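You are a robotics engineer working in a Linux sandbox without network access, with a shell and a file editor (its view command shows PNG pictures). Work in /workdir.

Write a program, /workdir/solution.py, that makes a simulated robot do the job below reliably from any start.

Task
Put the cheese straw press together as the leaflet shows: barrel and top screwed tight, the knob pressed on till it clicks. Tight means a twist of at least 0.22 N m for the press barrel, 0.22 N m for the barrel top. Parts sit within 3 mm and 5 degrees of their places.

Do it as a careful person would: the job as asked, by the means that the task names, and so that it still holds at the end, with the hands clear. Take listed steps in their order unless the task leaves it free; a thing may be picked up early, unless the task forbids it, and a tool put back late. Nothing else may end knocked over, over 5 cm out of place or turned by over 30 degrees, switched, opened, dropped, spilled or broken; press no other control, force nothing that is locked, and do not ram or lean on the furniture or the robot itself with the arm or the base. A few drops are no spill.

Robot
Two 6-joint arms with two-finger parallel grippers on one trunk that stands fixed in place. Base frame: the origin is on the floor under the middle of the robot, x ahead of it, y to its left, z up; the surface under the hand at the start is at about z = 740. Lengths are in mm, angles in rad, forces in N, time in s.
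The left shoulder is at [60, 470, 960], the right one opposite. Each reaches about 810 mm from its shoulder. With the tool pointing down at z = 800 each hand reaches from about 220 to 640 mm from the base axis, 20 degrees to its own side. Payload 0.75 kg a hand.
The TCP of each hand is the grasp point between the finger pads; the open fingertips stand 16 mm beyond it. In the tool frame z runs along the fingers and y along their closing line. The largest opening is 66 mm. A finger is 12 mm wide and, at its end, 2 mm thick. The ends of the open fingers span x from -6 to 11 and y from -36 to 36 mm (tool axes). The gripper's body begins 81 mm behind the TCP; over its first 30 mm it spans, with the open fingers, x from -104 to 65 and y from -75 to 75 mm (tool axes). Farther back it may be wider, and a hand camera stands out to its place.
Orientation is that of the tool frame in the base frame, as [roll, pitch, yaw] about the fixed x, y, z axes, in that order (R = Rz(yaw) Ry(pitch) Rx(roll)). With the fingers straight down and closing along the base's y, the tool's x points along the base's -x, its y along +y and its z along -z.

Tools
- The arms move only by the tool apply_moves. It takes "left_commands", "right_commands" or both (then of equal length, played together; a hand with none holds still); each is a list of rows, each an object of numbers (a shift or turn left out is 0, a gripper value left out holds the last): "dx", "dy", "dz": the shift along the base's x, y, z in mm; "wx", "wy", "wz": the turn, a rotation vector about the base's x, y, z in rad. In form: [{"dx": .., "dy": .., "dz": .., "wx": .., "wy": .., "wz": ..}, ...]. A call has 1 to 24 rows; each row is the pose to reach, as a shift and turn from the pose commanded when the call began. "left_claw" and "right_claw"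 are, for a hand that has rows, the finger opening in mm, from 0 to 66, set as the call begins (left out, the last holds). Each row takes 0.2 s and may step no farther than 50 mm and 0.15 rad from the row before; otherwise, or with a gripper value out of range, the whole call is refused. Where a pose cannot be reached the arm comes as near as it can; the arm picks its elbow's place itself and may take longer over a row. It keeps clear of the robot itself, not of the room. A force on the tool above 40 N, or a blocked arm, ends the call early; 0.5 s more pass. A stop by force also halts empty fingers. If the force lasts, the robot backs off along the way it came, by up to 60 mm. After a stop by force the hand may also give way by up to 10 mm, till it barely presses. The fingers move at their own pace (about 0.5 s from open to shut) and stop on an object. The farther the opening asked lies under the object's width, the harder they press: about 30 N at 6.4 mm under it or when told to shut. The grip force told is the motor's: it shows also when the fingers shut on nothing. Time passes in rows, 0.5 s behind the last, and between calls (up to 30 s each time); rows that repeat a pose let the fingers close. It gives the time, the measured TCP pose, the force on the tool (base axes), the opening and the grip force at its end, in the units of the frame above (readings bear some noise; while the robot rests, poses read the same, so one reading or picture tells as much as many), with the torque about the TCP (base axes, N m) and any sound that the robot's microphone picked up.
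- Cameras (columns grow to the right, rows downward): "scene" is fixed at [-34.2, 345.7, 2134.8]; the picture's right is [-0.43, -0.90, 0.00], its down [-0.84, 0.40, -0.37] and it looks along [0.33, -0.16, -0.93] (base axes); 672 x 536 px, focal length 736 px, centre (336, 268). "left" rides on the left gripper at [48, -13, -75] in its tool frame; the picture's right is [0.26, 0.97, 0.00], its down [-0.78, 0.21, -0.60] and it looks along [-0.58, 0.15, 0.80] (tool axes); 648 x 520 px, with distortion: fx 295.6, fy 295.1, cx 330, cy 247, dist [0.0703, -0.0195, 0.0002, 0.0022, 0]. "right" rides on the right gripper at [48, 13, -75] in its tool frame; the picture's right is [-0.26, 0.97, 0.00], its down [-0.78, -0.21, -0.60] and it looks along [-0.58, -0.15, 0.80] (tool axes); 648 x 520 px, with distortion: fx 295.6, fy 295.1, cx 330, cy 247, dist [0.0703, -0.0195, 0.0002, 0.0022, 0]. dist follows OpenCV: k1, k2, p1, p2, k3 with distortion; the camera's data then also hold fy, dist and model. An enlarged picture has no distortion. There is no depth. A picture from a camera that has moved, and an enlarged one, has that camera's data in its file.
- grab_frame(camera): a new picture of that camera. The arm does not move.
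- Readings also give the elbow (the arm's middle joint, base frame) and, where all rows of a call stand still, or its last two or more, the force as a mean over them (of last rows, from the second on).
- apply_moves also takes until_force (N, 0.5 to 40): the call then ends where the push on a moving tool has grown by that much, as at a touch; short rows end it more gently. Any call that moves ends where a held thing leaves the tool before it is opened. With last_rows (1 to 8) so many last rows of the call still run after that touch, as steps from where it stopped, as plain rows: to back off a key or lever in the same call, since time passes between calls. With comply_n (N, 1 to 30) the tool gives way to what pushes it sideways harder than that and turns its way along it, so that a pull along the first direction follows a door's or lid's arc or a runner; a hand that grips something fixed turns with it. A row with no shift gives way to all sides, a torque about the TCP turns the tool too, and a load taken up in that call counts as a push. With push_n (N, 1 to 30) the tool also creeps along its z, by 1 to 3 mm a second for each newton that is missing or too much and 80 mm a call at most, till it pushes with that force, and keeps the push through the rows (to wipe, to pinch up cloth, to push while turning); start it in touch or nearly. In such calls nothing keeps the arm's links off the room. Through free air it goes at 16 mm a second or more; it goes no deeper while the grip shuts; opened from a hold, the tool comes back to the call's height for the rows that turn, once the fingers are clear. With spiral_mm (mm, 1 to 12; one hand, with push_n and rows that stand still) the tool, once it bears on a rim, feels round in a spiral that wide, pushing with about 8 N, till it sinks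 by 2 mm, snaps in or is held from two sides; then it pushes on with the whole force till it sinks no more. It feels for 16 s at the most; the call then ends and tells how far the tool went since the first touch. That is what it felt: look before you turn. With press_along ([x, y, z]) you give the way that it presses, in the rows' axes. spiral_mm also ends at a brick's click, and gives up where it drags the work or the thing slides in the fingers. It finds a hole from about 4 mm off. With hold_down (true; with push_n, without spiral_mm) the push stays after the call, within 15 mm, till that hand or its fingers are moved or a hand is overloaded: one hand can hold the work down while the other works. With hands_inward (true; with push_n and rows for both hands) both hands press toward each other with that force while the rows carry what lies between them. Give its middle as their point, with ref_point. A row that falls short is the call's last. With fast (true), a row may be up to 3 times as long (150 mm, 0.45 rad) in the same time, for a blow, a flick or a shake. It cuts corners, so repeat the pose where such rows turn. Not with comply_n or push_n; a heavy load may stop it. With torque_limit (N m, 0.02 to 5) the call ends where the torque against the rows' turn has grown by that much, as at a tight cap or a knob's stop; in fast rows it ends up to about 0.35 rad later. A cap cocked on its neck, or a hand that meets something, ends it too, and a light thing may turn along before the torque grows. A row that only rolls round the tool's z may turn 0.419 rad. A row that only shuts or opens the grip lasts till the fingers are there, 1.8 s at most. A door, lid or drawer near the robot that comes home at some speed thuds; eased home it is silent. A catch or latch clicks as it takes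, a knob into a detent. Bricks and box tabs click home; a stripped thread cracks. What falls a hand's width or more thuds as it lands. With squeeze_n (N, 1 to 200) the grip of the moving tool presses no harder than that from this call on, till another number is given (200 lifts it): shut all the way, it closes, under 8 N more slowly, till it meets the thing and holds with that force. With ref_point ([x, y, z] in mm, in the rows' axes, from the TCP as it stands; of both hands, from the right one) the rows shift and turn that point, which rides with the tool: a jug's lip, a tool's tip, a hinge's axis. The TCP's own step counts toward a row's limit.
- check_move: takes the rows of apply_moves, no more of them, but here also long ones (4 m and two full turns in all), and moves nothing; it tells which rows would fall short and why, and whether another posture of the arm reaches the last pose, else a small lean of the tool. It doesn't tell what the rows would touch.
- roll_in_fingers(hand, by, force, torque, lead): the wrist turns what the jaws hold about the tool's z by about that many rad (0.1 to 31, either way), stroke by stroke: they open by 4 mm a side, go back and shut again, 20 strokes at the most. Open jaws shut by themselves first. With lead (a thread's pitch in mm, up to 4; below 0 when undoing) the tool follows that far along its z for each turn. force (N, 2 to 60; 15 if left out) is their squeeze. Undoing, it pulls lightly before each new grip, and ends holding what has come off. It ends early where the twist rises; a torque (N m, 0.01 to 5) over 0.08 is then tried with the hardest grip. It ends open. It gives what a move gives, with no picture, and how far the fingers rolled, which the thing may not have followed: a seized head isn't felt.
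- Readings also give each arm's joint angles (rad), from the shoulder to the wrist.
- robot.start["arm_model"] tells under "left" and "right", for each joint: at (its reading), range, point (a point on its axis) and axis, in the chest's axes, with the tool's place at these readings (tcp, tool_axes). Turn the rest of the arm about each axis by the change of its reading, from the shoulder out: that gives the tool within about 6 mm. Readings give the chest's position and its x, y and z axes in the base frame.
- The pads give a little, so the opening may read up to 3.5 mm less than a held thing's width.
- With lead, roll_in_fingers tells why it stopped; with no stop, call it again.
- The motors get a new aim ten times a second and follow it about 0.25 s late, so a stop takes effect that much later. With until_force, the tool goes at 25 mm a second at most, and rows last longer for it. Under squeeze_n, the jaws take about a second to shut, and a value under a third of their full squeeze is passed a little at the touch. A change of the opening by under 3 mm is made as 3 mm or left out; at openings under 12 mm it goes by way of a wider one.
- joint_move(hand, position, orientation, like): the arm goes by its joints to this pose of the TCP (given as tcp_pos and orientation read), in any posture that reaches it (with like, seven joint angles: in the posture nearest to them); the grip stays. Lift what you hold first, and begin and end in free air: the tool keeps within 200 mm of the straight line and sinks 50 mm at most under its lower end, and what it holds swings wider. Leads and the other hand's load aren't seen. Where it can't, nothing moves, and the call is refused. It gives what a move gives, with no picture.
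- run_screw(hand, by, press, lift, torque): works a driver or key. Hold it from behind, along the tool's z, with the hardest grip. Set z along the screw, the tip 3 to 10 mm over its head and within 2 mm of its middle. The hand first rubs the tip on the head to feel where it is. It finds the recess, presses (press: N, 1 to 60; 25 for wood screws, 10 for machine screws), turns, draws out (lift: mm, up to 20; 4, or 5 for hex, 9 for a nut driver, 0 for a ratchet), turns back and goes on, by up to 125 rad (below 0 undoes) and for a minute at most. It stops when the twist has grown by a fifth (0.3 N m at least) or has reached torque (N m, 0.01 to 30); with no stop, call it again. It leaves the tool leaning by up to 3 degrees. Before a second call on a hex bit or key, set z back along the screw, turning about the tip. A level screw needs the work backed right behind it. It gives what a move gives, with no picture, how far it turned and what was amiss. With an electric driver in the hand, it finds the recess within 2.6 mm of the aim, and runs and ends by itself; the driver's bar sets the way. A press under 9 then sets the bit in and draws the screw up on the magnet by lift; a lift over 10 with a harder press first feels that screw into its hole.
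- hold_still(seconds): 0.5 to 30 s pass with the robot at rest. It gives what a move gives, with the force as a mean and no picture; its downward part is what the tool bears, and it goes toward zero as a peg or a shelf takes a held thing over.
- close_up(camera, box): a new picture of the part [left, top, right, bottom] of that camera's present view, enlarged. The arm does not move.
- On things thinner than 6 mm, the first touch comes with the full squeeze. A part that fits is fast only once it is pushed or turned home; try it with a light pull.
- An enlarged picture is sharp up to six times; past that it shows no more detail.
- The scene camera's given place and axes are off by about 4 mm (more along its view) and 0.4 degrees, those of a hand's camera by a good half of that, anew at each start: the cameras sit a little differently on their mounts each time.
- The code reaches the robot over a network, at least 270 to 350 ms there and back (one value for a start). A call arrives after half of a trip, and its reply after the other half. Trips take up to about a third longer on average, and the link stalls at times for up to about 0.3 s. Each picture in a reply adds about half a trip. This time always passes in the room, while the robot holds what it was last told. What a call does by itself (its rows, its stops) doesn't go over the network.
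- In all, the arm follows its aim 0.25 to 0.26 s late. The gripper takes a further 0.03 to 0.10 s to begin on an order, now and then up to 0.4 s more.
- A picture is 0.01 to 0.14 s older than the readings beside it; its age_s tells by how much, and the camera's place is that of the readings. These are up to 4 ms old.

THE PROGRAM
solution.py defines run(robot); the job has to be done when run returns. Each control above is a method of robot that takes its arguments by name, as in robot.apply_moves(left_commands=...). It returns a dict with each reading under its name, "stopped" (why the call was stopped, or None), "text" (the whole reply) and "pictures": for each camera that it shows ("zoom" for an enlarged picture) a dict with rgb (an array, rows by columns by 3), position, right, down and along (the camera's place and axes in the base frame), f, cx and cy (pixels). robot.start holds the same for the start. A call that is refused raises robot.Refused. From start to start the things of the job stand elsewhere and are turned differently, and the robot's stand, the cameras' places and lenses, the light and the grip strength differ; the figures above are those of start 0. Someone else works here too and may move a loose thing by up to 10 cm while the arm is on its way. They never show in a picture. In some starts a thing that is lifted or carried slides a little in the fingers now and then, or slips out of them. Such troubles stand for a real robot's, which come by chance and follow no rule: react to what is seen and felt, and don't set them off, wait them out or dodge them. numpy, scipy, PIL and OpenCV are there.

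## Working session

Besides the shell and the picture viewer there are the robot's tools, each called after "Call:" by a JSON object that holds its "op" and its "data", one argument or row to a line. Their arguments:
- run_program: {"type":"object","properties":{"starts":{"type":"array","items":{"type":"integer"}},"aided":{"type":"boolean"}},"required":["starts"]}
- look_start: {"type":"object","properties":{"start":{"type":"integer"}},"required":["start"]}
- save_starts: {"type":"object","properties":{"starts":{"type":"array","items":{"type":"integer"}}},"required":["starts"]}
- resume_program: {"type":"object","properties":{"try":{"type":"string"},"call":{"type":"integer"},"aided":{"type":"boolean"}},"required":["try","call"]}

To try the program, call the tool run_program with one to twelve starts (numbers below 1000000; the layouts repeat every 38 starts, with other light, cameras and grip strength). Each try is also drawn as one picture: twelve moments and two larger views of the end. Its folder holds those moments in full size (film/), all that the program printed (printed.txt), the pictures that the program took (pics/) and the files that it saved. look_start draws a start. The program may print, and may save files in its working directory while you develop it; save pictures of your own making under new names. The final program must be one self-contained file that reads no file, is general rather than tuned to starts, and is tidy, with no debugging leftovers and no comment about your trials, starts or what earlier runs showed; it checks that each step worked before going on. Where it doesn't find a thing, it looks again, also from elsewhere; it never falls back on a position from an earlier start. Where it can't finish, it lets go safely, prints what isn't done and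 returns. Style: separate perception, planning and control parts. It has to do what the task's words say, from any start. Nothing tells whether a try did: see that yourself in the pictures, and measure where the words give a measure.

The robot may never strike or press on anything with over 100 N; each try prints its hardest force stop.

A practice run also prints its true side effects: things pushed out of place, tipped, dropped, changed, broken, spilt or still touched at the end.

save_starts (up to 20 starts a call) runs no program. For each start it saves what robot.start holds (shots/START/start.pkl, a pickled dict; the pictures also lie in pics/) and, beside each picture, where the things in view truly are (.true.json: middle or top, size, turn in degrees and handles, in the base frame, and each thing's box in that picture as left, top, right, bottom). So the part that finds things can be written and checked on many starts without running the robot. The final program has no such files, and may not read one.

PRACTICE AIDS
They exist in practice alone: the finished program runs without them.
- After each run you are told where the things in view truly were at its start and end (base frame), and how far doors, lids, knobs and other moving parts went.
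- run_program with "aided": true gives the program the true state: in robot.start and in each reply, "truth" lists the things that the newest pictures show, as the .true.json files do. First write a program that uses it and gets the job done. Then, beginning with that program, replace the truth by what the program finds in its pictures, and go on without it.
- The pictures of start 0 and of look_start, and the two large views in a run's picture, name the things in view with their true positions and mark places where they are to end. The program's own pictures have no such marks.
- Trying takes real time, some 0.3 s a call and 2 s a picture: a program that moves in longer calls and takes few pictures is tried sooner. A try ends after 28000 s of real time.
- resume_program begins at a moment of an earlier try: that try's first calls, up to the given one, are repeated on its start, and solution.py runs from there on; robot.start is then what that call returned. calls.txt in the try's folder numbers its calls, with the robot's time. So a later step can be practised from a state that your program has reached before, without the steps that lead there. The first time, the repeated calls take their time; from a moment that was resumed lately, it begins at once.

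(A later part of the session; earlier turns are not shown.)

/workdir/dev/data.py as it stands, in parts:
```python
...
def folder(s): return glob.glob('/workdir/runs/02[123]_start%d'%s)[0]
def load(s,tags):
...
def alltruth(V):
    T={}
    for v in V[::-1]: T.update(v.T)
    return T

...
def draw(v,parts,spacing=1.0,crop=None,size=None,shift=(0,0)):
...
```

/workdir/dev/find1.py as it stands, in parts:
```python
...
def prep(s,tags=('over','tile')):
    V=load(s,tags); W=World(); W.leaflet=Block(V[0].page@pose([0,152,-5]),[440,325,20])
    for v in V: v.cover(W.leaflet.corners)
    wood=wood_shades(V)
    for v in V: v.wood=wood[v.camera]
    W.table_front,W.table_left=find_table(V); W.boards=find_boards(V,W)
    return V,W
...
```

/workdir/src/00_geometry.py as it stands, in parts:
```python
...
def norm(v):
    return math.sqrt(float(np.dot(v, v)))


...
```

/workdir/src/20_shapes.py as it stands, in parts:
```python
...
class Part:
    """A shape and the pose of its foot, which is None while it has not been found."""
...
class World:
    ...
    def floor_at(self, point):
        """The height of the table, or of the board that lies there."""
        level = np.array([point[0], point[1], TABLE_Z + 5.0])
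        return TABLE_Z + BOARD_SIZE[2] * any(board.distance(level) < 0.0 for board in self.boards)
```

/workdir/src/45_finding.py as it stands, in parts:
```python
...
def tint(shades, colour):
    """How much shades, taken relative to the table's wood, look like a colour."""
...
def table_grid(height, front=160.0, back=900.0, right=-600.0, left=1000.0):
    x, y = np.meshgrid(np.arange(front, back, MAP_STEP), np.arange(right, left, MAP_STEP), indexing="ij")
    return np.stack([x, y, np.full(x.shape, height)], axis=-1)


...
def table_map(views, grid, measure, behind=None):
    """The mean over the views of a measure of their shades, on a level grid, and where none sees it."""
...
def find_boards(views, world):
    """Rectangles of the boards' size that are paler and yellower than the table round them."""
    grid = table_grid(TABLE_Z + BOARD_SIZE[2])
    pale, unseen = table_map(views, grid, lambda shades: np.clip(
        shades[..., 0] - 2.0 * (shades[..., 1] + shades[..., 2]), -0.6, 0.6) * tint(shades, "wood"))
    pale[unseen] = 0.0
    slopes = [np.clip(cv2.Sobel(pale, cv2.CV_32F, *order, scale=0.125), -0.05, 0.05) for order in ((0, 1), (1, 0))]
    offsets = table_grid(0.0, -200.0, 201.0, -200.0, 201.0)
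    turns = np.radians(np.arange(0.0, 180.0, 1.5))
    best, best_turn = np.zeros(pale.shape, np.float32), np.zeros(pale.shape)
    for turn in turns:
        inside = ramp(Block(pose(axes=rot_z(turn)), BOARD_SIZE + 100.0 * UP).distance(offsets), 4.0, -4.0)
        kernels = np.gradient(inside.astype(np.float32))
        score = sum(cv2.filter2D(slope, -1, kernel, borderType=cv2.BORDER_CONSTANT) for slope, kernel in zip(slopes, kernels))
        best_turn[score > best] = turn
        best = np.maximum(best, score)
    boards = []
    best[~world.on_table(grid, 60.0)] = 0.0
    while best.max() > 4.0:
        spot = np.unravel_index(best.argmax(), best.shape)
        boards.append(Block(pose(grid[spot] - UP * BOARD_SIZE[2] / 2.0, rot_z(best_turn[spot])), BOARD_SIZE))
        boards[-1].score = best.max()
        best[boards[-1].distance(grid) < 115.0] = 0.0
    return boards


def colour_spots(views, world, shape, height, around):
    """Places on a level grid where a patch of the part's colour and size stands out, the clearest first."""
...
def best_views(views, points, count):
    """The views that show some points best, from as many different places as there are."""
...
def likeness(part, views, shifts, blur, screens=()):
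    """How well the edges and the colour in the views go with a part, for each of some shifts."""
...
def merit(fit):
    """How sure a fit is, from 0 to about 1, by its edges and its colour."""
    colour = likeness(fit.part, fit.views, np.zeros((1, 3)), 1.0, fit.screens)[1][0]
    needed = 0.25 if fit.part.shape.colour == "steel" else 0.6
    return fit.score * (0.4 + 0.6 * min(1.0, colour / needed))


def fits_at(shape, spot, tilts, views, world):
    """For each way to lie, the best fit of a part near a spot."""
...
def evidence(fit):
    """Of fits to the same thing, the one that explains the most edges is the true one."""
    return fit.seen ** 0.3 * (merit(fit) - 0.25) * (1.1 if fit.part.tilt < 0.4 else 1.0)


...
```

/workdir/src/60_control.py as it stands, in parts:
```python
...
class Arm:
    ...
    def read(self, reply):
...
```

```bash
cd /workdir; for f in load data find1 fit1 truefits collect exp; do echo "#### $f"; cat dev/$f.py; done; cat dev/par.sh
```

```text
#### load
import sys,pickle,glob,time
sys.path.insert(0,'/workdir/dev')
for _f in sorted(glob.glob('/workdir/src/*.py')): exec(compile(open(_f).read(),_f,'exec'))
from sheet import sheet as mksheet
np.set_printoptions(precision=2,suppress=True,linewidth=200)
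def undist(pic):
    if 'dist' not in pic: return pic
    K=np.array([[pic['f'],0,pic['cx']-.5],[0,pic['fy'],pic['cy']-.5],[0,0,1]]); N=K.copy(); N[1,1]=N[0,0]
    p=dict(pic); p['rgb']=cv2.undistort(pic['rgb'],K,pic['dist'],None,N); return p
def oldview(l,S):
    h=l['cam']
    if h=='scene': return View(l['pic'],h)
    return View(undist(l['pic']),h,Kinematics(S,h),np.array(l['read'][h][h+'_joint angles'])[Kinematics.REAL_JOINTS])
def errors_of(k):
    a=inverse(k.read_stand)@k.stand; b=inverse(k.read_mount)@k.mount
    return np.r_[k.offset,a[:3,3],rotation_vector(a),b[:3,3],rotation_vector(b)]
def startof(s): return pickle.load(open(f'/workdir/shots/{s}/start.pkl','rb'))
#### data
import sys; sys.path.insert(0,'/workdir/dev')
from exp import *
def folder(s): return glob.glob('/workdir/runs/02[123]_start%d'%s)[0]
def load(s,tags):
    d=folder(s); c=pickle.load(open(d+'/cal.pkl','rb')); S=startof(s); kins={h:Kinematics(S,h) for h in HANDS}
    for h in HANDS: kins[h].set_errors(c[h])
    idx=d+'/index.pkl'
    if not os.path.exists(idx): pickle.dump({f:pickle.load(open(f,'rb'))['tag'] for f in sorted(glob.glob(d+'/v*.pkl'))},open(idx,'wb'))
    V=[]
    for f,tag in pickle.load(open(idx,'rb')).items():
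        if tag.split()[0] not in tags: continue
        v=View.__new__(View); v.__dict__.update(pickle.load(open(f,'rb'))); v._shades={}; v._grain={}; v.covered=np.zeros(v.size[::-1]//4+1,np.uint8); v.doubt=2.0 if v.camera=='scene' else 0.6
        if v.camera=='scene': v.frame=v.read_frame@c['scene']
        else: place_view(v,kins[v.camera])
        if v.camera!='scene':
            if tag.split()[0] in ('over','near','cal'):
                k=1.075; v.rgb=cv2.warpAffine(v.rgb,np.array([[k,0,v.centre[0]*(1-k)],[0,k,v.centre[1]*(1-k)]]),tuple(v.size)); v.focal*=k
            cover_fingers(v,66.)
        for h in HANDS:
            if h!=v.camera: v.cover_balls(np.vstack(arm_balls(kins[h],v.arms[h][0],hand_balls(h,66.))))
        v.kins=kins; v.page=c['page']; v.start=s
        v.T={t['name'].split()[-1]+(str(int(t['centre'][1]>200)) if 'board' in t['name'] else ''):t for t in v.truth}
        V.append(v)
    return V
def alltruth(V):
    T={}
    for v in V[::-1]: T.update(v.T)
    return T

def true_frame(t):
    n=t['name'].split()[-1]; sh=SHAPES[n]; out=[]
    for az in np.radians(np.arange(0,360,6 if n in ("barrel","plunger") else 30)) if t['tilt']>2 and t['tilt']<178 else [0.]:
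        R=rotation(np.cross(UP,heading(az))*math.radians(t['tilt']))@rot_z(math.radians(t['yaw']))
        out.append(pose(np.array(t['centre'])-R[:,2]*sh.height/2,R))
    return out
def draw(v,parts,spacing=1.0,crop=None,size=None,shift=(0,0)):
    im=v.rgb.copy(); k=1; o=np.zeros(2)
    if crop is not None:
        c=v.project(crop[0]); h=crop[1]*v.scale_at(crop[0]); k=size/2/h; o=c-h
        im=cv2.warpAffine(im,np.array([[k,0,-o[0]*k],[0,k,-o[1]*k]]),(size,size),flags=cv2.INTER_CUBIC)
    for p in parts:
        P,T,W=outline(v,p,spacing,[q for q in parts if q is not p])
        for x,w in zip((v.project(P)+shift-o)*k,W): cv2.circle(im,tuple((x*16).round().astype(int)),14,(0,255,0) if w>.9 else (0,200,255),-1,cv2.LINE_AA,4)
    return im
#### find1
from data import *
def prep(s,tags=('over','tile')):
    V=load(s,tags); W=World(); W.leaflet=Block(V[0].page@pose([0,152,-5]),[440,325,20])
    for v in V: v.cover(W.leaflet.corners)
    wood=wood_shades(V)
    for v in V: v.wood=wood[v.camera]
    W.table_front,W.table_left=find_table(V); W.boards=find_boards(V,W)
    return V,W
if __name__=='__main__':
  for s in map(int,sys.argv[1:]):
    t=time.time(); V,W=prep(s); T=alltruth(V); F=pickle.load(open(folder(s)+'/fits.pkl','rb')); g=np.median([o[2] for o in F.values()],0)
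    bs=[]
    for b in W.boards:
        tb=T['board%d'%(b.frame[1,3]>200)]; bs.append('%.0f(%.0f,%.0f)'%(b.score,norm(b.frame[:2,3]-g[:2]-tb['centre'][:2]),(math.degrees(math.atan2(b.frame[1,0],b.frame[0,0]))-tb['yaw']+90)%180-90))
    t1=time.time(); R,A=find_parts(list(SHAPES),V,W); out=[]
    for n in SHAPES:
        p=Part(SHAPES[n],F[n][0])
        def err(f):
            a=math.degrees(angle_between(f.part.frame[:3,2],p.frame[:3,2])); return norm(f.part.middle-p.middle),min(a,180-a) if n in('collar','yoke') else a
        wrong=max([merit(f) for f in A if f.part.name==n and err(f)[0]>15],default=0)
        if n not in R: out.append(n+' MISSING'); continue
        d,a=err(R[n]); out.append('%s %.2f/%.2f'%(n[:4],merit(R[n]),wrong)+(' !!%.0fmm %.0fd'%(d,a) if d>3 or a>5 else ''))
    print(s,int(W.table_front),int(W.table_left),*bs,'|',' '.join(out),'%.0f+%.0fs'%(t1-t,time.time()-t1),flush=True)
#### fit1
from data import *
def truefit(V,n,t):
    best=None
    W=[v for v in V if n in v.T and norm(np.array(v.T[n]['centre'])-t['centre'])<3] or V
    for F in true_frame(t):
        f=Fit(Part(SHAPES[n],F),W,pose_spread(3,0.01 if t['tilt']<2 else 0.1,0.1)).settle([4,4,3,3,2,2,1.4])
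        if best is None or f.score>best.score: best=f
    return best.settle([1,1,.7,.5,.35,.3,.3],1.5)
if __name__=='__main__':
    ims=[];lab=[]
    for a in sys.argv[1:]:
        s,n=a.split(':')[:2]; V=load(int(s),('close','over2','tile')); c=[v for v in V if v.tag=='close '+n][0]; t=c.T[n]
        f=truefit(V,n,t); print(a,len(f.views),round(f.score,2),f.part.middle-t['centre'],round(math.degrees(f.part.tilt),1),t['tilt'],np.sqrt(np.diag(f.spread))*[1,1,1,57,57,57],(f.slips/[[v.scale_at(f.part.middle)] for v in f.views]).ravel())
        if a.count(':')>1: c=max([v for v in f.views if v.camera=='scene'],key=lambda v:v.inside(v.project(f.part.rims)).mean())
        p=f.part; ctr=p.middle if n!='plunger' or t['tilt'] else p.at(100)
        ims.append(draw(c,[p],p.shape.size/25,(ctr,p.shape.size*(1.15 if n!='plunger' or t['tilt'] else .6)),480,f.slips[f.views.index(c)])); lab.append(a)
    mksheet(ims,4,'/workdir/pics/a.png',lab)
#### truefits
from fit1 import *
for s in map(int,sys.argv[1:]):
    V=load(s,('close','over2','tile')); T=alltruth(V); out={}
    for n in SHAPES:
        f=truefit([v for v in V if v.tag[:5]!='close' or v.tag=='close '+n and norm(np.array(v.T.get(n,T[n])['centre'])-T[n]['centre'])<3],n,T[n]); out[n]=(f.part.frame,f.score,f.part.middle-T[n]['centre'],math.degrees(f.part.tilt)-T[n]['tilt'])
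    pickle.dump(out,open(folder(s)+'/fits.pkl','wb')); E=np.array([o[2] for o in out.values()]); m=np.median(E,0)
    print(s,'gauge',m,'dev',abs(E-m).max(1).round(1),'tilt',np.array([o[3] for o in out.values()]).round(1),'score',np.array([o[1] for o in out.values()]),flush=True)
#### collect
import sys; sys.path.insert(0,'/workdir/dev')
from exp import *
import traceback
N=[0]; TR={}; LOG=[]
def keep(rig,tag,cam,pts=None,margin=0):
    v=rig.look(cam,pts,margin); v.tag=tag; v.truth=rig.last.get('truth',[])
    v.arms={h:(a.joints.copy(),a.opening) for h,a in rig.arms.items()}
    for t in v.truth: TR[t['name'].split()[-1]+(str(int(t['centre'][1]>200)) if 'board' in t['name'] else '')]=t
    pickle.dump(dict(v.__dict__),open('v%03d.pkl'%N[0],'wb')); N[0]+=1
    return v
class Spy:
    def __init__(s,r): s.r=r; s.start=r.start
    def __getattr__(s,n):
        f=getattr(s.r,n)
        def g(**k):
            s.rig.last=f(**k); return s.rig.last
        return g
def body(a): return Balls(np.vstack(arm_balls(a.kin,a.joints,hand_balls(a.hand,a.opening))))
def run(robot):
    spy=Spy(robot); rig=spy.rig=Rig(spy); W=World(); A=rig.arms
    other=lambda a:A['left' if a.hand=='right' else 'right']
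    space=lambda a:Space(a,W.obstacles()+[body(other(a))])
    def visit(a,q,rest=3):
        p=plan_route(space(a),a.joints,q)
        if p is None: print('no route',a.hand,q); return False
        st=a.follow(p,rest=rest)
        LOG.append((a.hand,q,a.joints.copy(),a.aim.copy(),p,a.friction_trim.copy(),st)); pickle.dump(LOG,open('moves.pkl','wb'))
        if st: print('visit',st)
        return True
    eye=rig.camera_frame('scene')[:3,3]
    rest={h:resting_joints(a,W.obstacles(),eye) for h,a in A.items()}
    for h in HANDS: visit(A[h],rest[h])
    whole=keep(rig,'scene','scene'); sheet=guess_leaflet(whole)
    ref=keep(rig,'ref','scene',transform(sheet,[[x,y,0] for x in(-210,210) for y in (0,305)]),40)
    tiles=[keep(rig,'tile','scene',[x,y,760],170) for x in (370,620) for y in (-280,0,280,560)]
    del tiles
    V=[]
    for h in HANDS:
        for q in leaflet_stations(space(A[h]),sheet,10,0):
            if visit(A[h],q): V.append(keep(rig,'cal',h))
        visit(A[h],rest[h])
    t=time.time(); M=match_print(ref,V,sheet); print('matches',len(M),min(len(m[2]) for m in M))
    se,page,mis,slack=calibrate(ref,M,{h:a.kin for h,a in A.items()},sheet); rig.scene_error=se
    whole.frame=whole.read_frame@se; page=centre_leaflet(page,[m[0] for m in M]+[whole])
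    print('misfit',mis,'slack',np.median(abs(slack),0)*1.48*[1,1,1,57,57,57],np.flatnonzero(np.sum((slack/VIEW_SPREAD)**2,1)>30),'cpu',time.time()-t)
    c=dict({h:errors_of(A[h].kin) for h in HANDS},scene=se,page=page,start=int(os.getcwd().split('start')[-1]))
    pickle.dump(c,open('cal.pkl','wb')); pickle.dump(c,open('/workdir/dev/cal/%s.pkl'%key(robot.start),'wb'))
    print('page',page[:3,3],transform(page,[0,152,-85]),math.degrees(math.atan2(page[1,0],page[0,0])),TR['leaflet']['centre'],TR['leaflet']['yaw'])
    del V,M
    for h,ys in (('left',(500,150)),('right',(-200,))):
        a=A[h]
        for k,y in enumerate(ys):
            for x in ((340,600),(600,340))[k]:
                P=np.array([x,y,740.]); b=bearing(a.kin,P)
                q=next(vantages(space(a),a.joints,P,400,swings=(-b,0,-b/2)),None)
                if q is None: print('no vantage',h,P); continue
                if not visit(a,q): continue
                keep(rig,'over',h); F=rig.camera_frame(h)
                for u in (-.55,.55): keep(rig,'over2',h,transform(F,[u*400,-0.4*400,400]),0.44*400)
        visit(a,rest[h])
    W.surveyed=True; W.leaflet=Block(page@pose([0,152,-100]),[440,325,210])
    for n,t in TR.items():
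        C=np.array(t['centre'])
        if n in SHAPES: W.boards.append(Block(pose(C),[2*SHAPES[n].size if t['tilt']>20 else 2*SHAPES[n].span]*2+[t['foot_top_z'][1]-t['foot_top_z'][0]])); W.table_left=max(W.table_left,C[1]+110)
    for h in HANDS:
        a=A[h]
        for n in SHAPES:
            if n not in TR: print('unseen',n); continue
            t=TR[n]; P=np.array(t['centre'])
            if (P[1]>30)!=(h=='left'): continue
            P[2]=t['foot_top_z'][1]-10
            q=next((q for d in (150,190,240,320) for q in vantages(space(a),a.joints,P,d)),None)
            if q is None: print('no vantage',n); continue
            if not visit(a,q): continue
            keep(rig,'near '+n,h); keep(rig,'close '+n,h,np.array(t['centre']),SHAPES[n].size+15)
        visit(a,rest[h])
    pickle.dump(TR,open('truth.pkl','wb')); print('done',rig.reply['time'],time.process_time())
#### exp
"""Experiment base: src + cached calibration + logging."""
import sys; sys.path.insert(0,'/workdir/dev')
from load import *
import os
np.set_printoptions(precision=2,suppress=True,linewidth=220)
def key(S): return '%.1f_%.1f'%(S['left_tcp_pos'][0],S['pictures']['scene']['position'][0])
PARK=np.array([-0.9,-0.5,1.9,0,1.6,0])
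SHOTS=[]
def setup(robot):
    rig=Rig(robot); c=pickle.load(open('/workdir/dev/cal/%s.pkl'%key(robot.start),'rb'))
    for h in HANDS: rig.arms[h].kin.set_errors(c[h])
    rig.scene_error=c['scene']; rig.st=c['start']
    rig.truth={t['name'].split()[-1]:t for t in robot.start.get('truth',[])}
    return rig,rig.arms['left'],rig.arms['right']
def lift(a,z=1080,pace=FAST): T=a.tool; return a.glide(pose([T[0,3],T[1,3],z],T[:3,:3]),pace)
def go(a,q,pace=FAST,**k):
    if np.shape(q)==(4,4): q=a.kin.solve(q,a.joints)
    assert a.kin.room(q).min()>0,q
    return a.follow(list(np.linspace(a.joints,q,12)[1:]),pace,**k)
def shot(rig,tag,cam,pts=None,margin=0):
    v=rig.look(cam,pts,margin); SHOTS.append(dict(tag=tag,view=dict(v.__dict__),tools={h:a.tool for h,a in rig.arms.items()},open={h:a.opening for h,a in rig.arms.items()}))
    pickle.dump(SHOTS,open('shots.pkl','wb')); return v
def loadshots(p):
    out=[]
    for s in pickle.load(open(p,'rb')):
        v=View.__new__(View); v.__dict__.update(s['view']); v.tag=s['tag']; v.tools=s['tools']; v.open=s['open']; out.append(v)
    return out
def rep(a,t,goal=None): print('%-14s'%t,'t %.0f'%a.rig.reply['time'],'tcp',a.tool[:3,3],'' if goal is None else difference(goal,a.tool)*[1,1,1,57,57,57],'lag',((a.aim-a.joints)*1e3).round(0),'F',a.force.round(1),'M',a.torque,'open',a.opening,a.grip,a.rig.reply.get('stopped') or '',[l for l in a.rig.reply['text'].split('\n') if not l.startswith(('left_','right_','time','chest','left joints','right joints'))] or '')
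def cam_pose(a,eye,target,spin=0.,pix=(0.0,-0.25)):
    """tool pose that puts the camera at eye with target at normalised pixel pix; spin 0: picture-down = world up (fingers down)"""
    z=unit(np.asarray(target,float)-eye); y=unit(UP-z*z[2]); x=np.cross(y,z)
    Rr=np.stack([x,y,z],1)@rot_z(spin)@turn_onto(unit([pix[0],pix[1],1]),UP)
    return pose(eye,Rr)@inverse(a.kin.mount)
def ortho(v,O,ex,ey,xr,yr,res,step=10,gamma=1.0,lab=2):
    X,Y=np.meshgrid(np.arange(xr[0],xr[1],1/res),np.arange(yr[1],yr[0],-1/res))
    im=sample(v.rgb,v.project(O+X[...,None]*ex+Y[...,None]*ey),cv2.BORDER_CONSTANT)
    im=(255*(im/255.)**gamma).astype(np.uint8); g=im.copy()
    for x in range(int(np.ceil(xr[0]/step))*step,int(xr[1])+1,step):
        u=int(round((x-xr[0])*res)); cv2.line(g,(u,0),(u,9999),(0,255,255) if x%(5*step) else (255,0,255),1)
    for y in range(int(np.ceil(yr[0]/step))*step,int(yr[1])+1,step):
        u=int(round((yr[1]-y)*res)); cv2.line(g,(0,u),(9999,u),(0,255,255) if y%(5*step) else (255,0,255),1)
    im=cv2.addWeighted(im,.7,g,.3,0)
    for x in range(int(np.ceil(xr[0]/step/lab))*step*lab,int(xr[1])+1,step*lab): cv2.putText(im,str(x),(int((x-xr[0])*res)-8,12),0,.35,(255,0,0))
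    for y in range(int(np.ceil(yr[0]/step/lab))*step*lab,int(yr[1])+1,step*lab): cv2.putText(im,str(y),(0,int((yr[1]-y)*res)+4),0,.35,(255,0,0))
    return im
def high(a,P,z,ax):
    p=np.array([P[0],P[1],z]); d=unit((a.kin.shoulder-p)*[1,1,0])
    while a.kin.solve(pose(p-d*12,ax)) is None: p=p+d*5
    return pose(p,ax)
def down_axes(a,P,roll=0.,tilt=0.):
    d=P-a.kin.shoulder; return tool_axes(math.atan2(d[1],d[0]),tilt,roll)
def truth(rig,cam='scene'):
    rr=rig.robot.grab_frame(camera=cam)
    for t in rr['truth']: rig.truth[t['name'].split()[-1]]=t
    return rig.truth
def tr_s(rig,*names): return ' | '.join('%s %s yaw %s tilt %s'%(n,rig.truth[n]['centre'],rig.truth[n]['yaw'],rig.truth[n]['tilt']) for n in names)
def settle(a,G,tol=0.6,n=3,back=None):
    for k in range(n):
        e=difference(G,a.tool)
        if norm(e[:2])<tol and abs(e[2])<1.5: break
        if back is not None: a.follow(a.straight(shifted(G,back))+[a.kin.solve(G,a.joints)],SLOW)
        else: a.glide(G,SLOW)
def pick(A,name,depth,tilt=0.,roll=0.,tip=16):
    rig=A.rig
    for k in range(3):
        t=rig.truth[name]; P=np.array(t['centre']); top=t['foot_top_z'][1]
        ax=down_axes(A,P,roll,tilt)
        if name=='yoke':
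            az=math.radians(t['yaw'])
            if math.cos(az)<0: az-=math.pi
            ax=tool_axes(az)
        G=pose(np.array([P[0],P[1],top-depth])-ax@[2.5,0,tip],ax); w=min(66,t['size'][1]+14)
        if k==0: go(A,high(A,P,1000,ax),claw=w)
        A.glide(shifted(G,[0,0,60]),FAST,rest=0); A.glide(shifted(G,[0,0,depth+12]),BRISK); truth(rig,A.hand)
        if norm(np.array(rig.truth[name]['centre'])-P)>3: print('moved'); continue
        A.glide(G,SLOW); A.set_claw(0); A.set_claw(0); rep(A,'grip '+name,G)
        if A.opening>5: break
        A.set_claw(w); A.glide(shifted(G,[0,0,60])); truth(rig,A.hand)
    truth(rig,A.hand); P=np.array(rig.truth[name]['centre']); P[2]=rig.truth[name]['foot_top_z'][0]
    hold=inverse(A.tool)@pose(P); hold[1,3]=0 if abs(hold[1,3])<2 else hold[1,3]; print('hold',hold[:3,3])
    A.glide(shifted(A.tool,[0,0,40])); A.glide(high(A,P,930+top-740,ax),BRISK); A.hold=hold; A.w=w
    return hold
def over(A,foot,roll=0.,tilt=0.):
    ax=down_axes(A,np.array(foot),roll,tilt); return pose(foot-ax@A.hold[:3,3],ax)
def put(A,foot,tilt=0.,up=25):
    G=over(A,np.array(foot,float),0,tilt); go(A,high(A,foot,G[2,3]+170,G[:3,:3])); A.glide(shifted(G,[0,0,up]),FAST); A.glide(shifted(G,[0,0,-1]),SLOW); rep(A,'put',G)
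    A.set_claw(A.w); A.glide(shifted(G,[0,0,50])); A.glide(high(A,foot,1020,G[:3,:3]))
class Resumed:
    def __init__(s,robot,st): s.r=robot; s.start=dict(startof(st)); s.start.update({k:v for k,v in robot.start.items() if k not in('pictures','arm_model','chest position')})
    def __getattr__(s,n): return getattr(s.r,n)
def resume(robot,st):
    S=startof(st); rb=Resumed(robot,st); now=rb.start; rb.start=S; rig,L,R=setup(rb); rig.reply=now
    for a in (L,R): a.read(now); a.lose_aim()
    truth(rig); return rig,L,R
GAUGE=np.array([-1.6,-2,0])
def tpos(rig,n): t=rig.truth[n]; return np.array([t['centre'][0],t['centre'][1],t['foot_top_z'][0]])+GAUGE
def align(L,name,target,z,roll=0.,off=(0,0,0)):
    rig=L.rig; truth(rig); C=tpos(rig,target)*[1,1,0]+off
    G=over(L,C+[0,0,z],roll); go(L,shifted(G,[0,0,30])); L.glide(shifted(G,[0,0,20])); truth(rig,'left')
    L.hold=inverse(L.tool)@pose(tpos(rig,name)); C=tpos(rig,target)*[1,1,0]+off; G=over(L,C+[0,0,z],roll); print('hold',L.hold[:3,3])
    L.glide(shifted(G,[0,0,4]),SLOW); settle(L,shifted(G,[0,0,4]),back=[0,0,8]); rep(L,name+' over',G); truth(rig,'left'); print(tr_s(rig,name,target))
    shot(rig,name+' over','left',C+[0,0,z],45); return G
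def sink(L,G,name,target,zs,limit=7):
    for z in zs:
        L.glide(shifted(G,[0,0,z]),CREEP if z>-12 else SLOW,free=False); rep(L,'in %d'%z,G); truth(L.rig,'left'); print('     ',tr_s(L.rig,name,target))
        if L.force[2]>limit: break
def screw(L,name,strokes,push,depth,limit=0.2,other='ring'):
    rig=L.rig
    for stroke in range(strokes):
        L.set_claw(66); truth(rig,'left'); B=tpos(rig,name); B[2]=rig.truth[name]['foot_top_z'][1]
        q=L.kin.solve(pose(B+[0,0,16-depth+6],tool_axes(0)),L.joints); q[5]=-2.9*L.kin.sense; go(L,q); ax=L.kin.forward(q)[:3,:3]
        L.glide(pose(B+[0,0,16-depth],ax),SLOW); L.set_claw(0); L.set_claw(0); rep(L,'grip')
        T0=L.tool
        path=[L.joints]
        for a in np.linspace(0,5.8,30)[1:]: path.append(L.kin.solve(pose(T0[:3,3]-[0,0,3*a/6.283],T0[:3,:3]@rot_z(a)),path[-1]))
        st=L.follow(path[1:],(20,0.14),free=False,push=[0,0,-push],rest=1,torque_limit=limit); rep(L,'turned'); truth(rig,'left'); print('     q6 %.2f'%L.joints[5],tr_s(rig,name,other))
        if st: return True
#!/bin/bash
cd /workdir; export OMP_NUM_THREADS=1 OPENBLAS_NUM_THREADS=1
python $1 0 1 2 3 4 5 6 7 8 9 > /tmp/r1.txt 2>&1 &
python $1 10 11 12 13 14 15 16 17 18 19 > /tmp/r2.txt 2>&1; wait; cat /tmp/r1.txt /tmp/r2.txt
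```

```bash
cd /workdir; python - <<'E'
import re
p='src/45_finding.py'; s=open(p).read()
s=s.replace("    while best.max() > 4.0:","    while best.max() > 5.0 and len(boards) < 2:")
open(p,'w').write(s)
E
time dev/par.sh dev/find1.py
```

```text
0 236 824 12(2,-1) 10(4,-1) | ring 0.63/0.28 die 0.63/0.00 barr 0.58/0.27 !!4mm 0d plun 0.68/0.22 yoke 0.60/0.12 top 0.63/0.43 coll 0.39/0.39 !!767mm 31d knob 0.68/0.00 2+8s
1 236 776 11(2,-0) 10(2,1) | ring 0.65/0.30 die 0.60/0.00 barr 0.58/0.35 plun 0.55/0.40 yoke 0.70/0.00 top 0.68/0.32 !!6mm 1d coll 0.70/0.39 knob 0.59/0.00 2+9s
2 288 820 14(2,-0) 10(2,0) | ring 0.60/0.18 die 0.54/0.00 !!3mm 0d barr 0.55/0.29 plun 0.63/0.17 yoke 0.69/0.11 top 0.65/0.37 coll 0.66/0.34 knob 0.64/0.00 2+9s
3 192 820 12(5,0) 9(3,0) | ring 0.69/0.00 die 0.69/0.00 barr 0.60/0.25 plun 0.53/0.18 yoke 0.50/0.12 !!10mm 0d top MISSING coll 0.39/0.39 !!632mm 30d knob 0.66/0.00 2+9s
4 228 872 12(6,0) 12(4,0) | ring 0.66/0.20 die 0.68/0.00 barr 0.64/0.27 plun 0.62/0.19 yoke 0.68/0.20 top 0.72/0.37 !!4mm 0d coll 0.67/0.33 knob 0.61/0.13 2+10s
5 204 768 11(3,-0) 11(5,-0) | ring 0.63/0.18 !!4mm 0d die 0.56/0.00 barr 0.58/0.28 plun 0.67/0.26 !!3mm 0d yoke 0.67/0.08 top 0.62/0.35 coll 0.69/0.25 knob 0.64/0.00 2+9s
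6 228 916 11(2,-2) 10(5,-1) | ring 0.63/0.21 !!4mm 2d die 0.65/0.00 !!13mm 10d barr 0.64/0.23 plun 0.61/0.20 yoke MISSING top 0.64/0.43 coll 0.66/0.31 knob 0.68/0.00 !!4mm 2d 2+9s
7 276 828 10(5,0) 10(4,-0) | ring 0.64/0.19 die 0.59/0.00 !!6mm 176d barr 0.57/0.25 plun 0.60/0.18 yoke MISSING top 0.68/0.38 coll 0.66/0.26 knob 0.62/0.00 2+11s
8 192 772 12(2,-1) 11(5,-1) | ring 0.56/0.22 !!5mm 2d die 0.65/0.00 !!7mm 8d barr 0.58/0.33 plunger MISSING yoke 0.65/0.09 top 0.63/0.42 coll 0.74/0.36 knob 0.77/0.00 !!5mm 3d 2+10s
9 244 772 12(1,0) 11(3,0) | ring 0.61/0.22 die 0.61/0.00 barr 0.63/0.28 plun 0.65/0.18 yoke 0.61/0.00 top 0.70/0.37 coll 0.71/0.36 knob 0.69/0.00 2+11s
10 236 820 11(1,-0) 11(2,-0) | ring 0.65/0.20 die 0.55/0.00 barr 0.52/0.31 plun 0.65/0.31 yoke 0.59/0.14 top 0.63/0.33 coll 0.50/0.50 !!583mm 70d knob 0.58/0.00 2+9s
11 240 724 12(2,0) 11(2,0) | ring 0.65/0.17 die 0.50/0.00 !!3mm 172d barr 0.59/0.29 plun 0.66/0.14 yoke 0.66/0.00 top 0.65/0.31 coll 0.72/0.37 knob 0.68/0.11 !!3mm 1d 2+11s
12 192 720 11(6,0) 10(3,0) | ring 0.66/0.20 die 0.65/0.00 barr 0.64/0.28 plun 0.60/0.30 yoke 0.68/0.00 top 0.67/0.34 collar MISSING knob 0.69/0.00 2+10s
13 244 872 12(3,0) 11(3,0) | ring 0.67/0.21 die 0.69/0.00 barr 0.61/0.22 plunger MISSING yoke 0.58/0.00 !!7mm 0d top 0.70/0.35 coll 0.66/0.33 knob 0.72/0.13 !!3mm 1d 2+11s
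14 240 824 11(1,0) 11(2,0) | ring 0.67/0.26 die 0.63/0.00 !!4mm 4d barr 0.63/0.28 plun 0.65/0.31 yoke 0.70/0.00 top 0.75/0.44 !!4mm 2d coll 0.38/0.38 !!484mm 30d knob 0.66/0.00 2+9s
15 236 676 11(5,-1) 11(4,-0) | ring 0.62/0.23 die 0.63/0.00 !!3mm 0d barrel MISSING plun 0.63/0.11 yoke 0.64/0.00 top 0.60/0.30 coll 0.71/0.24 knob 0.60/0.12 2+11s
16 196 720 10(3,-2) 10(2,0) | ring 0.68/0.19 die 0.67/0.00 barr 0.60/0.30 plun 0.60/0.31 yoke 0.52/0.00 !!5mm 3d top 0.68/0.34 coll 0.60/0.32 knob 0.77/0.00 !!4mm 0d 2+10s
17 192 924 12(1,0) 11(3,0) | ring 0.67/0.16 die 0.65/0.00 !!9mm 0d barr 0.49/0.28 plun 0.69/0.30 !!4mm 0d yoke MISSING top 0.66/0.26 coll 0.61/0.32 knob 0.68/0.00 !!5mm 1d 2+9s
18 240 772 11(5,-2) 10(2,-2) | ring 0.62/0.22 die 0.69/0.00 barr 0.58/0.26 plun 0.58/0.31 yoke 0.72/0.08 top 0.69/0.33 coll 0.66/0.34 knob 0.69/0.00 2+10s
19 196 824 11(1,0) 8(3,-1) | ring 0.66/0.22 die 0.57/0.00 barr 0.50/0.41 plun 0.51/0.44 yoke 0.54/0.00 !!4mm 0d top 0.71/0.46 !!5mm 0d coll 0.37/0.37 !!500mm 31d knob 0.74/0.00 !!7mm 1d 2+8s
real	1m54.921s
user	3m42.898s
sys	0m0.757s
```

```bash
cd /workdir; cat > dev/find2.py <<'E'
from find1 import *
ims=[];lab=[]
for a in sys.argv[1:]:
    s,n=a.split(':'); s=int(s); V,W=prep(s); T=alltruth(V); F=pickle.load(open(folder(s)+'/fits.pkl','rb')); p=Part(SHAPES[n],F[n][0]); sh=p.shape
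    around=(W.table_front - 20.0, 900.0, max(-600.0, W.table_left - TABLE_LENGTH), W.table_left)
    sp=colour_spots(V,W,sh,TABLE_Z+17,around); d=np.linalg.norm((sp-p.at(sh.bulk))[:,:2],axis=1)
    print(a,'true',p.middle,T[n]['centre'],'tilt',T[n]['tilt'],'floor',W.floor_at(p.middle),'spots',d.round(0)[:8])
    if d.min()<40:
        for f in fits_at(sh,sp[d.argmin()],sh.rests,V,W): print('    fit',round(merit(f),2),round(f.score,2),f.part.middle-p.middle,round(math.degrees(f.part.tilt)),[v.tag for v in f.views],round(evidence(f),2))
    B=best_views(V,p.rims,4)
    for v in B:
        im=draw(v,[],crop=(p.middle,sh.size*1.3+25),size=240); ims.append(im); lab.append('%s %s %.2f'%(a,v.camera,likeness(p,[v],np.zeros((1,3)),1.0)[1][0]))
    for k in range(4-len(B)): ims.append(np.zeros((240,240,3),np.uint8)); lab.append('')
mksheet(ims,8,'/workdir/pics/a.png',lab)
E
python dev/find2.py 0:collar 3:collar 10:collar 12:collar 14:collar 19:collar 3:top 6:yoke 7:yoke 17:yoke 8:plunger 13:plunger 15:barrel 7:die
```

```text
0:collar true [380.25 133.81 749.21] [383.0, 134.0, 749.0] tilt 0 floor 740.0 spots [242. 709. 755. 524. 465.   2. 594. 686.]
    fit 0.72 0.72 [-0.11 -0.17  0.05] 1 ['tile', 'over'] 3.06
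    fit 0.6 0.6 [ 3.26 -3.04 -3.02] 20 ['tile', 'over'] 2.28
    fit 0.24 0.24 [ 0.42 -1.83  1.4 ] 96 ['tile', 'over'] -0.06
3:collar true [475.51  70.75 748.01] [471.0, 72.0, 749.0] tilt 0 floor 740.0 spots [282. 623. 586. 323.   4. 386. 589. 543.]
    fit 0.67 0.67 [ 0.08 -0.16 -0.31] 1 ['over', 'over', 'over', 'over'] 2.86
    fit 0.33 0.33 [-0.69  0.09  5.29] 34 ['over', 'over', 'over', 'over'] 0.52
    fit 0.3 0.3 [-0.26 -0.41  1.24] 97 ['over', 'over', 'over', 'over'] 0.33
10:collar true [328.53 119.37 749.45] [327.0, 121.0, 749.0] tilt 0 floor 740.0 spots [356. 589. 786. 739.   3. 576. 714. 667.]
    fit 0.69 0.69 [ 0.36 -0.36 -0.69] 1 ['tile', 'over'] 2.88
    fit 0.3 0.3 [ 0.15 -1.72  2.7 ] 45 ['tile', 'over'] 0.31
    fit 0.42 0.42 [ 0.47 -1.34  1.1 ] 90 ['tile', 'over'] 1.02
12:collar true [ 419.53 -146.71  758.82] [417.0, -145.0, 759.0] tilt 0 floor 750.0 spots [152. 424. 610. 363.   3. 502. 542. 578.]
    fit 0.7 0.7 [ 0.15  0.23 -0.14] 3 ['tile', 'over', 'over'] 3.1
    fit 0.33 0.33 [-1.82 -1.97  8.08] 35 ['tile', 'over', 'over'] 0.5
    fit 0.33 0.33 [0.67 0.61 0.01] 79 ['tile', 'over', 'over'] 0.49
14:collar true [563.71 -91.88 760.14] [559.0, -91.0, 759.0] tilt 0 floor 750.0 spots [231. 475. 254. 428.   0. 322. 410. 460.]
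    fit 0.61 0.61 [ 0.91  0.34 -0.85] 5 ['tile', 'over', 'over', 'over'] 2.66
    fit 0.5 0.5 [ 1.48  0.53 -0.76] 14 ['tile', 'over', 'over', 'over'] 1.85
    fit 0.27 0.27 [ 0.95 -0.08 -0.01] 95 ['tile', 'over', 'over', 'over'] 0.1
19:collar true [ 405.6  -216.27  759.24] [404.0, -216.0, 759.0] tilt 0 floor 750.0 spots [182. 487. 434. 453. 401.   2. 356. 286.]
    fit 0.61 0.61 [ 1.09 -0.28 -1.16] 5 ['over'] 1.69
    fit 0.63 0.63 [2.96 1.   0.8 ] 27 ['over'] 1.6
    fit 0.32 0.32 [ 0.86 -1.16  2.03] 89 ['over'] 0.3
3:top true [295.85  21.96 754.68] [291.0, 23.0, 757.0] tilt 18 floor 740.0 spots [219.]
6:yoke true [323.37 657.6  753.34] [321.0, 659.0, 755.0] tilt 0 floor 750.0 spots [ 486.  374.   33.   36.  262. 1035. 1042.  358.]
    fit 0.18 0.21 [ 8.98  2.04 -1.56] 11 ['over'] -0.52
7:yoke true [536.69 465.75 754.12] [541.0, 462.0, 755.0] tilt 0 floor 750.0 spots [ 33.  34. 347. 238. 191. 303. 267.]
    fit 0.28 0.28 [4.89 4.12 2.73] 7 ['tile', 'over', 'over', 'over'] 0.31
17:yoke true [519.84 519.45 753.85] [519.0, 518.0, 755.0] tilt 0 floor 750.0 spots [325. 438. 916.  33. 715.  29. 559. 305.]
    fit 0.6 0.6 [-0.17  0.33  0.3 ] 0 ['tile', 'over', 'over'] 3.71
8:plunger true [419.35 102.96 770.9 ] [416.0, 105.0, 772.0] tilt 81 floor 740.0 spots [432. 715.   4. 663. 640. 156. 599. 577.]
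    fit 0.32 0.32 [  1.83  -2.07 -12.49] 89 ['tile', 'over', 'over'] 0.61
13:plunger true [ 387.89 -290.82  749.07] [391.0, -289.0, 753.0] tilt 96 floor 740.0 spots [449. 419.   5. 249. 298. 453. 224. 212.]
    fit 0.08 0.1 [ 1.55 88.97 70.98] 2 ['tile', 'over'] -1.53
    fit 0.32 0.32 [-3.05 -0.09  1.92] 97 ['tile', 'over'] 0.65
15:barrel true [274.79 168.36 763.77] [275.0, 168.0, 766.0] tilt 88 floor 740.0 spots [ 21. 296. 371. 705. 902. 287. 810. 957.]
    fit 0.12 0.12 [ -6.13 -20.63  33.99] 6 ['tile', 'over'] -1.37
    fit 0.13 0.13 [ 1.17 -2.86 33.13] 173 ['tile', 'over'] -1.13
    fit 0.52 0.52 [-0.16  0.47  0.19] 87 ['tile', 'over'] 2.43
7:die true [436.16 334.93 745.74] [440.0, 332.0, 746.0] tilt 0 floor 740.0 spots [4.]
    fit 0.47 0.47 [ 2.96  1.6  -6.85] 14 ['tile', 'over'] 1.8
    fit 0.59 0.59 [ 2.93  1.76 -5.37] 177 ['tile', 'over'] 2.23
    fit 0.24 0.24 [-8.28 -3.26 11.44] 94 ['tile', 'over'] -0.1
```

View /workdir/pics/a.png

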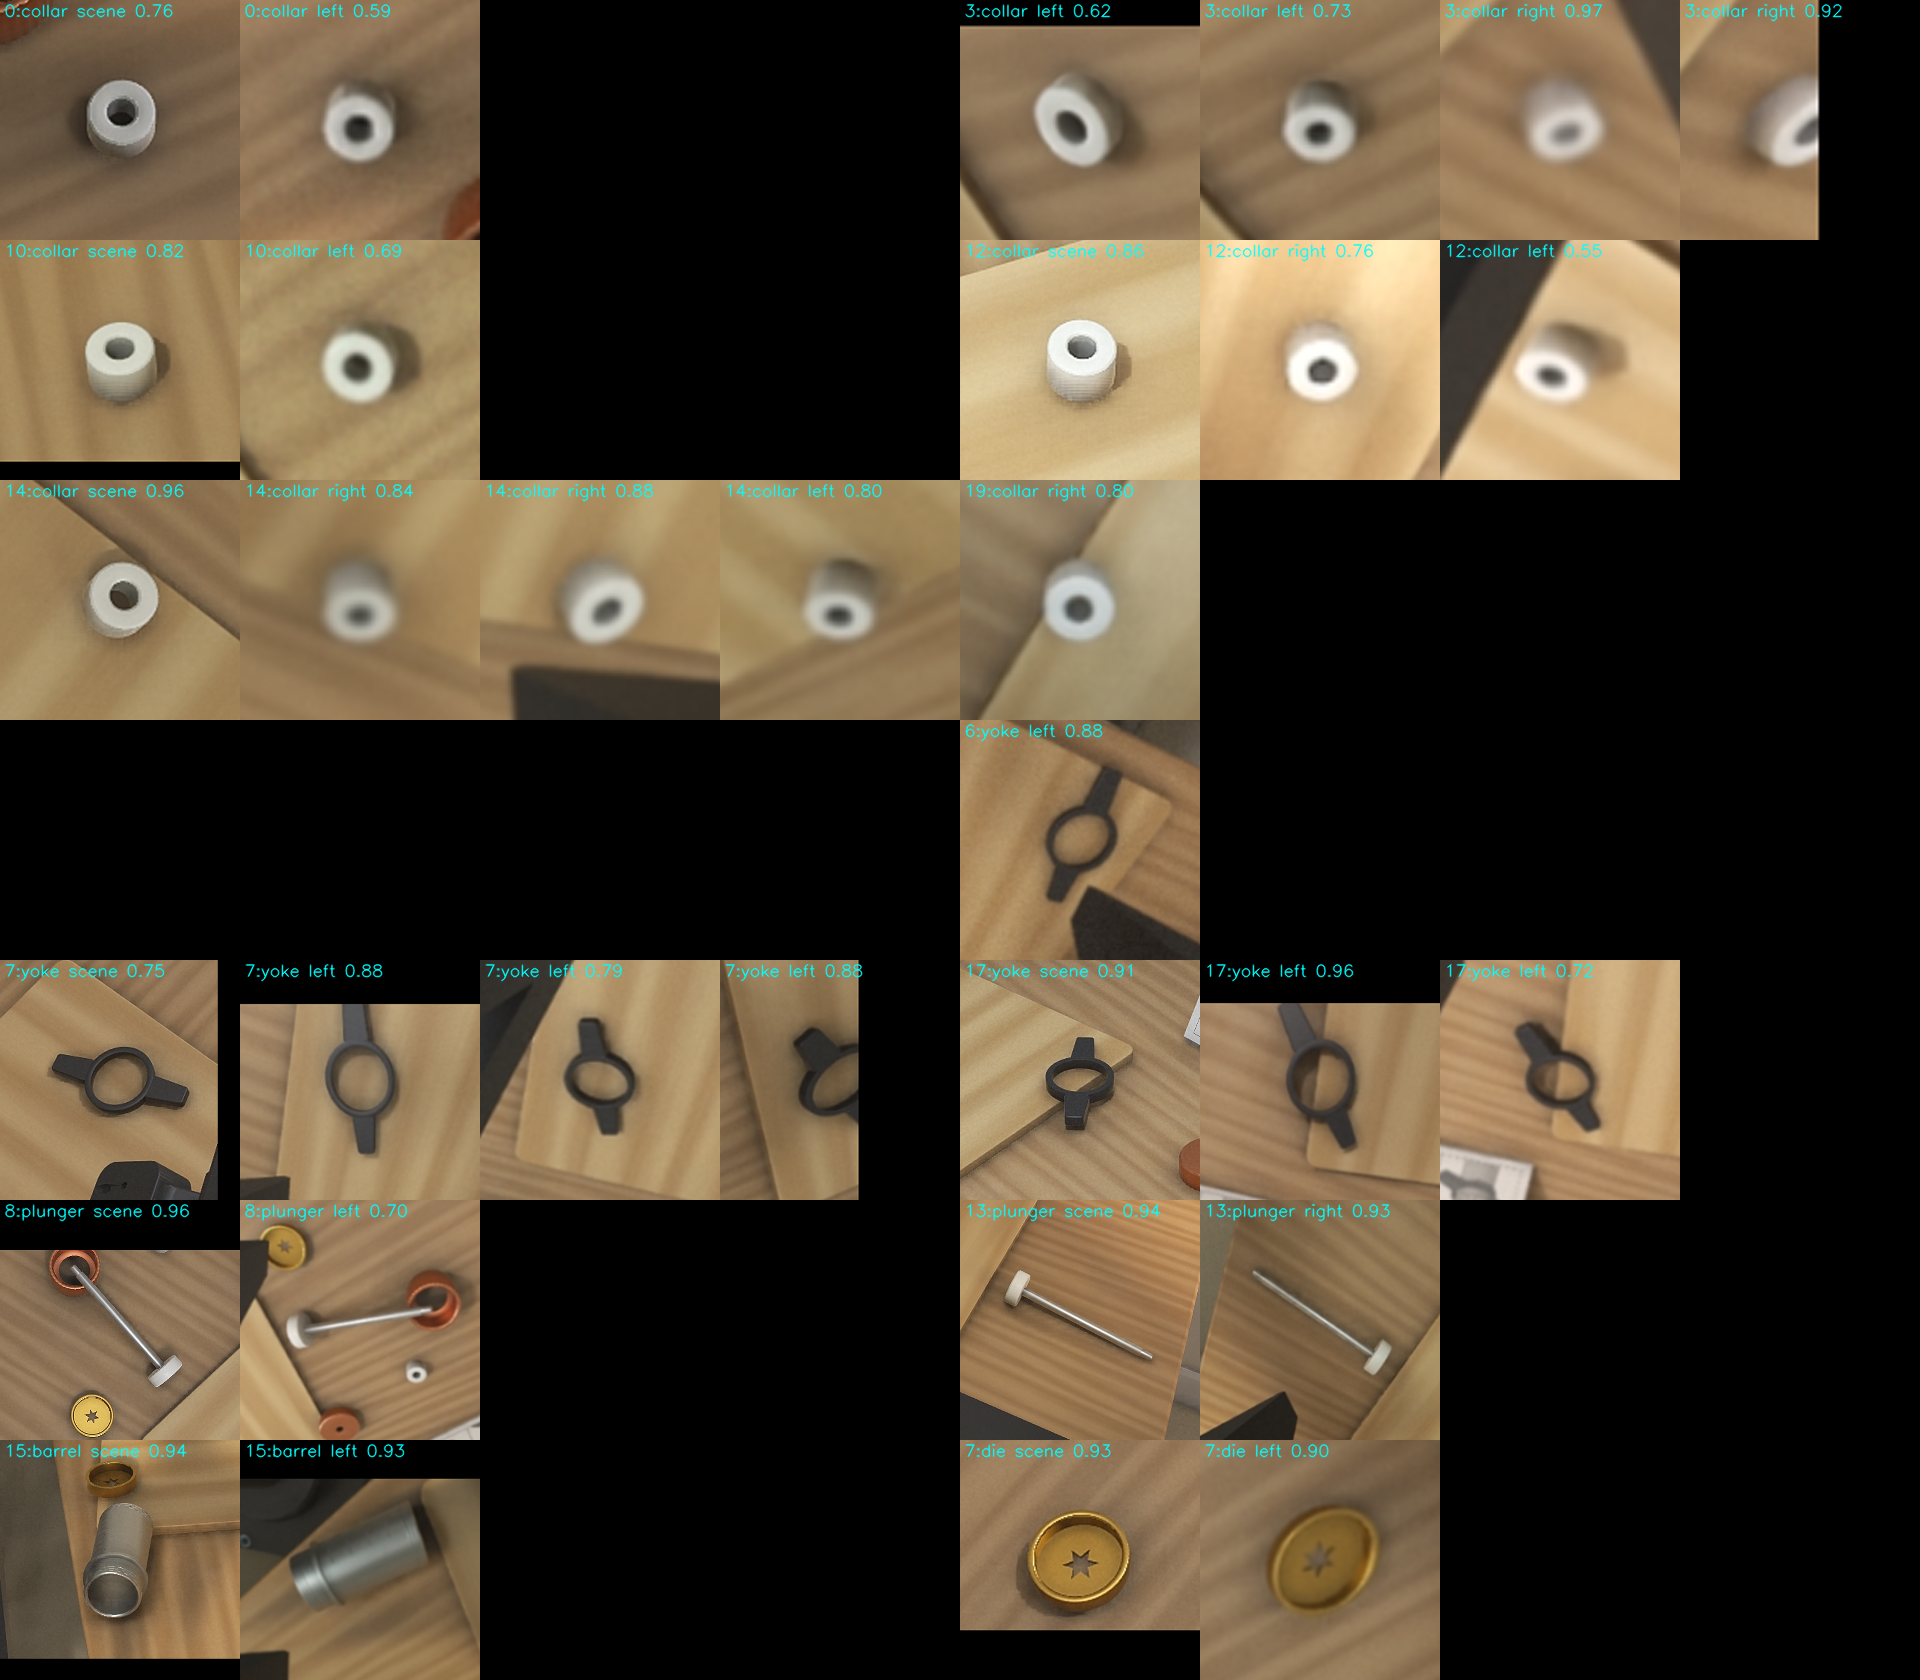

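```bash
cd /workdir; cat > /tmp/m.py <<'E'
import sys; sys.path.insert(0,'/workdir/dev')
from find1 import *
ims=[];lab=[]
for s in (0,3,19):
    V,W=prep(s); around=(W.table_front - 20.0, 900.0, max(-600.0, W.table_left - TABLE_LENGTH), W.table_left)
    grid=table_grid(757,*around)
    for col in ('white','black','steel'):
        sh,un=table_map(V,grid,lambda x:tint(x,col),W.on_table)
        im=np.dstack([sh*255]*3).astype(np.uint8); im[un]=(0,0,120); ims.append(cv2.resize(im[::-1,::-1],(650,350))); lab.append('%d %s'%(s,col))
cv2.imwrite('/workdir/pics/a.png',np.vstack([np.hstack(ims[k:k+3]) for k in (0,3,6)])[...,::-1])
E
python /tmp/m.py
```

```text
(no output)
```

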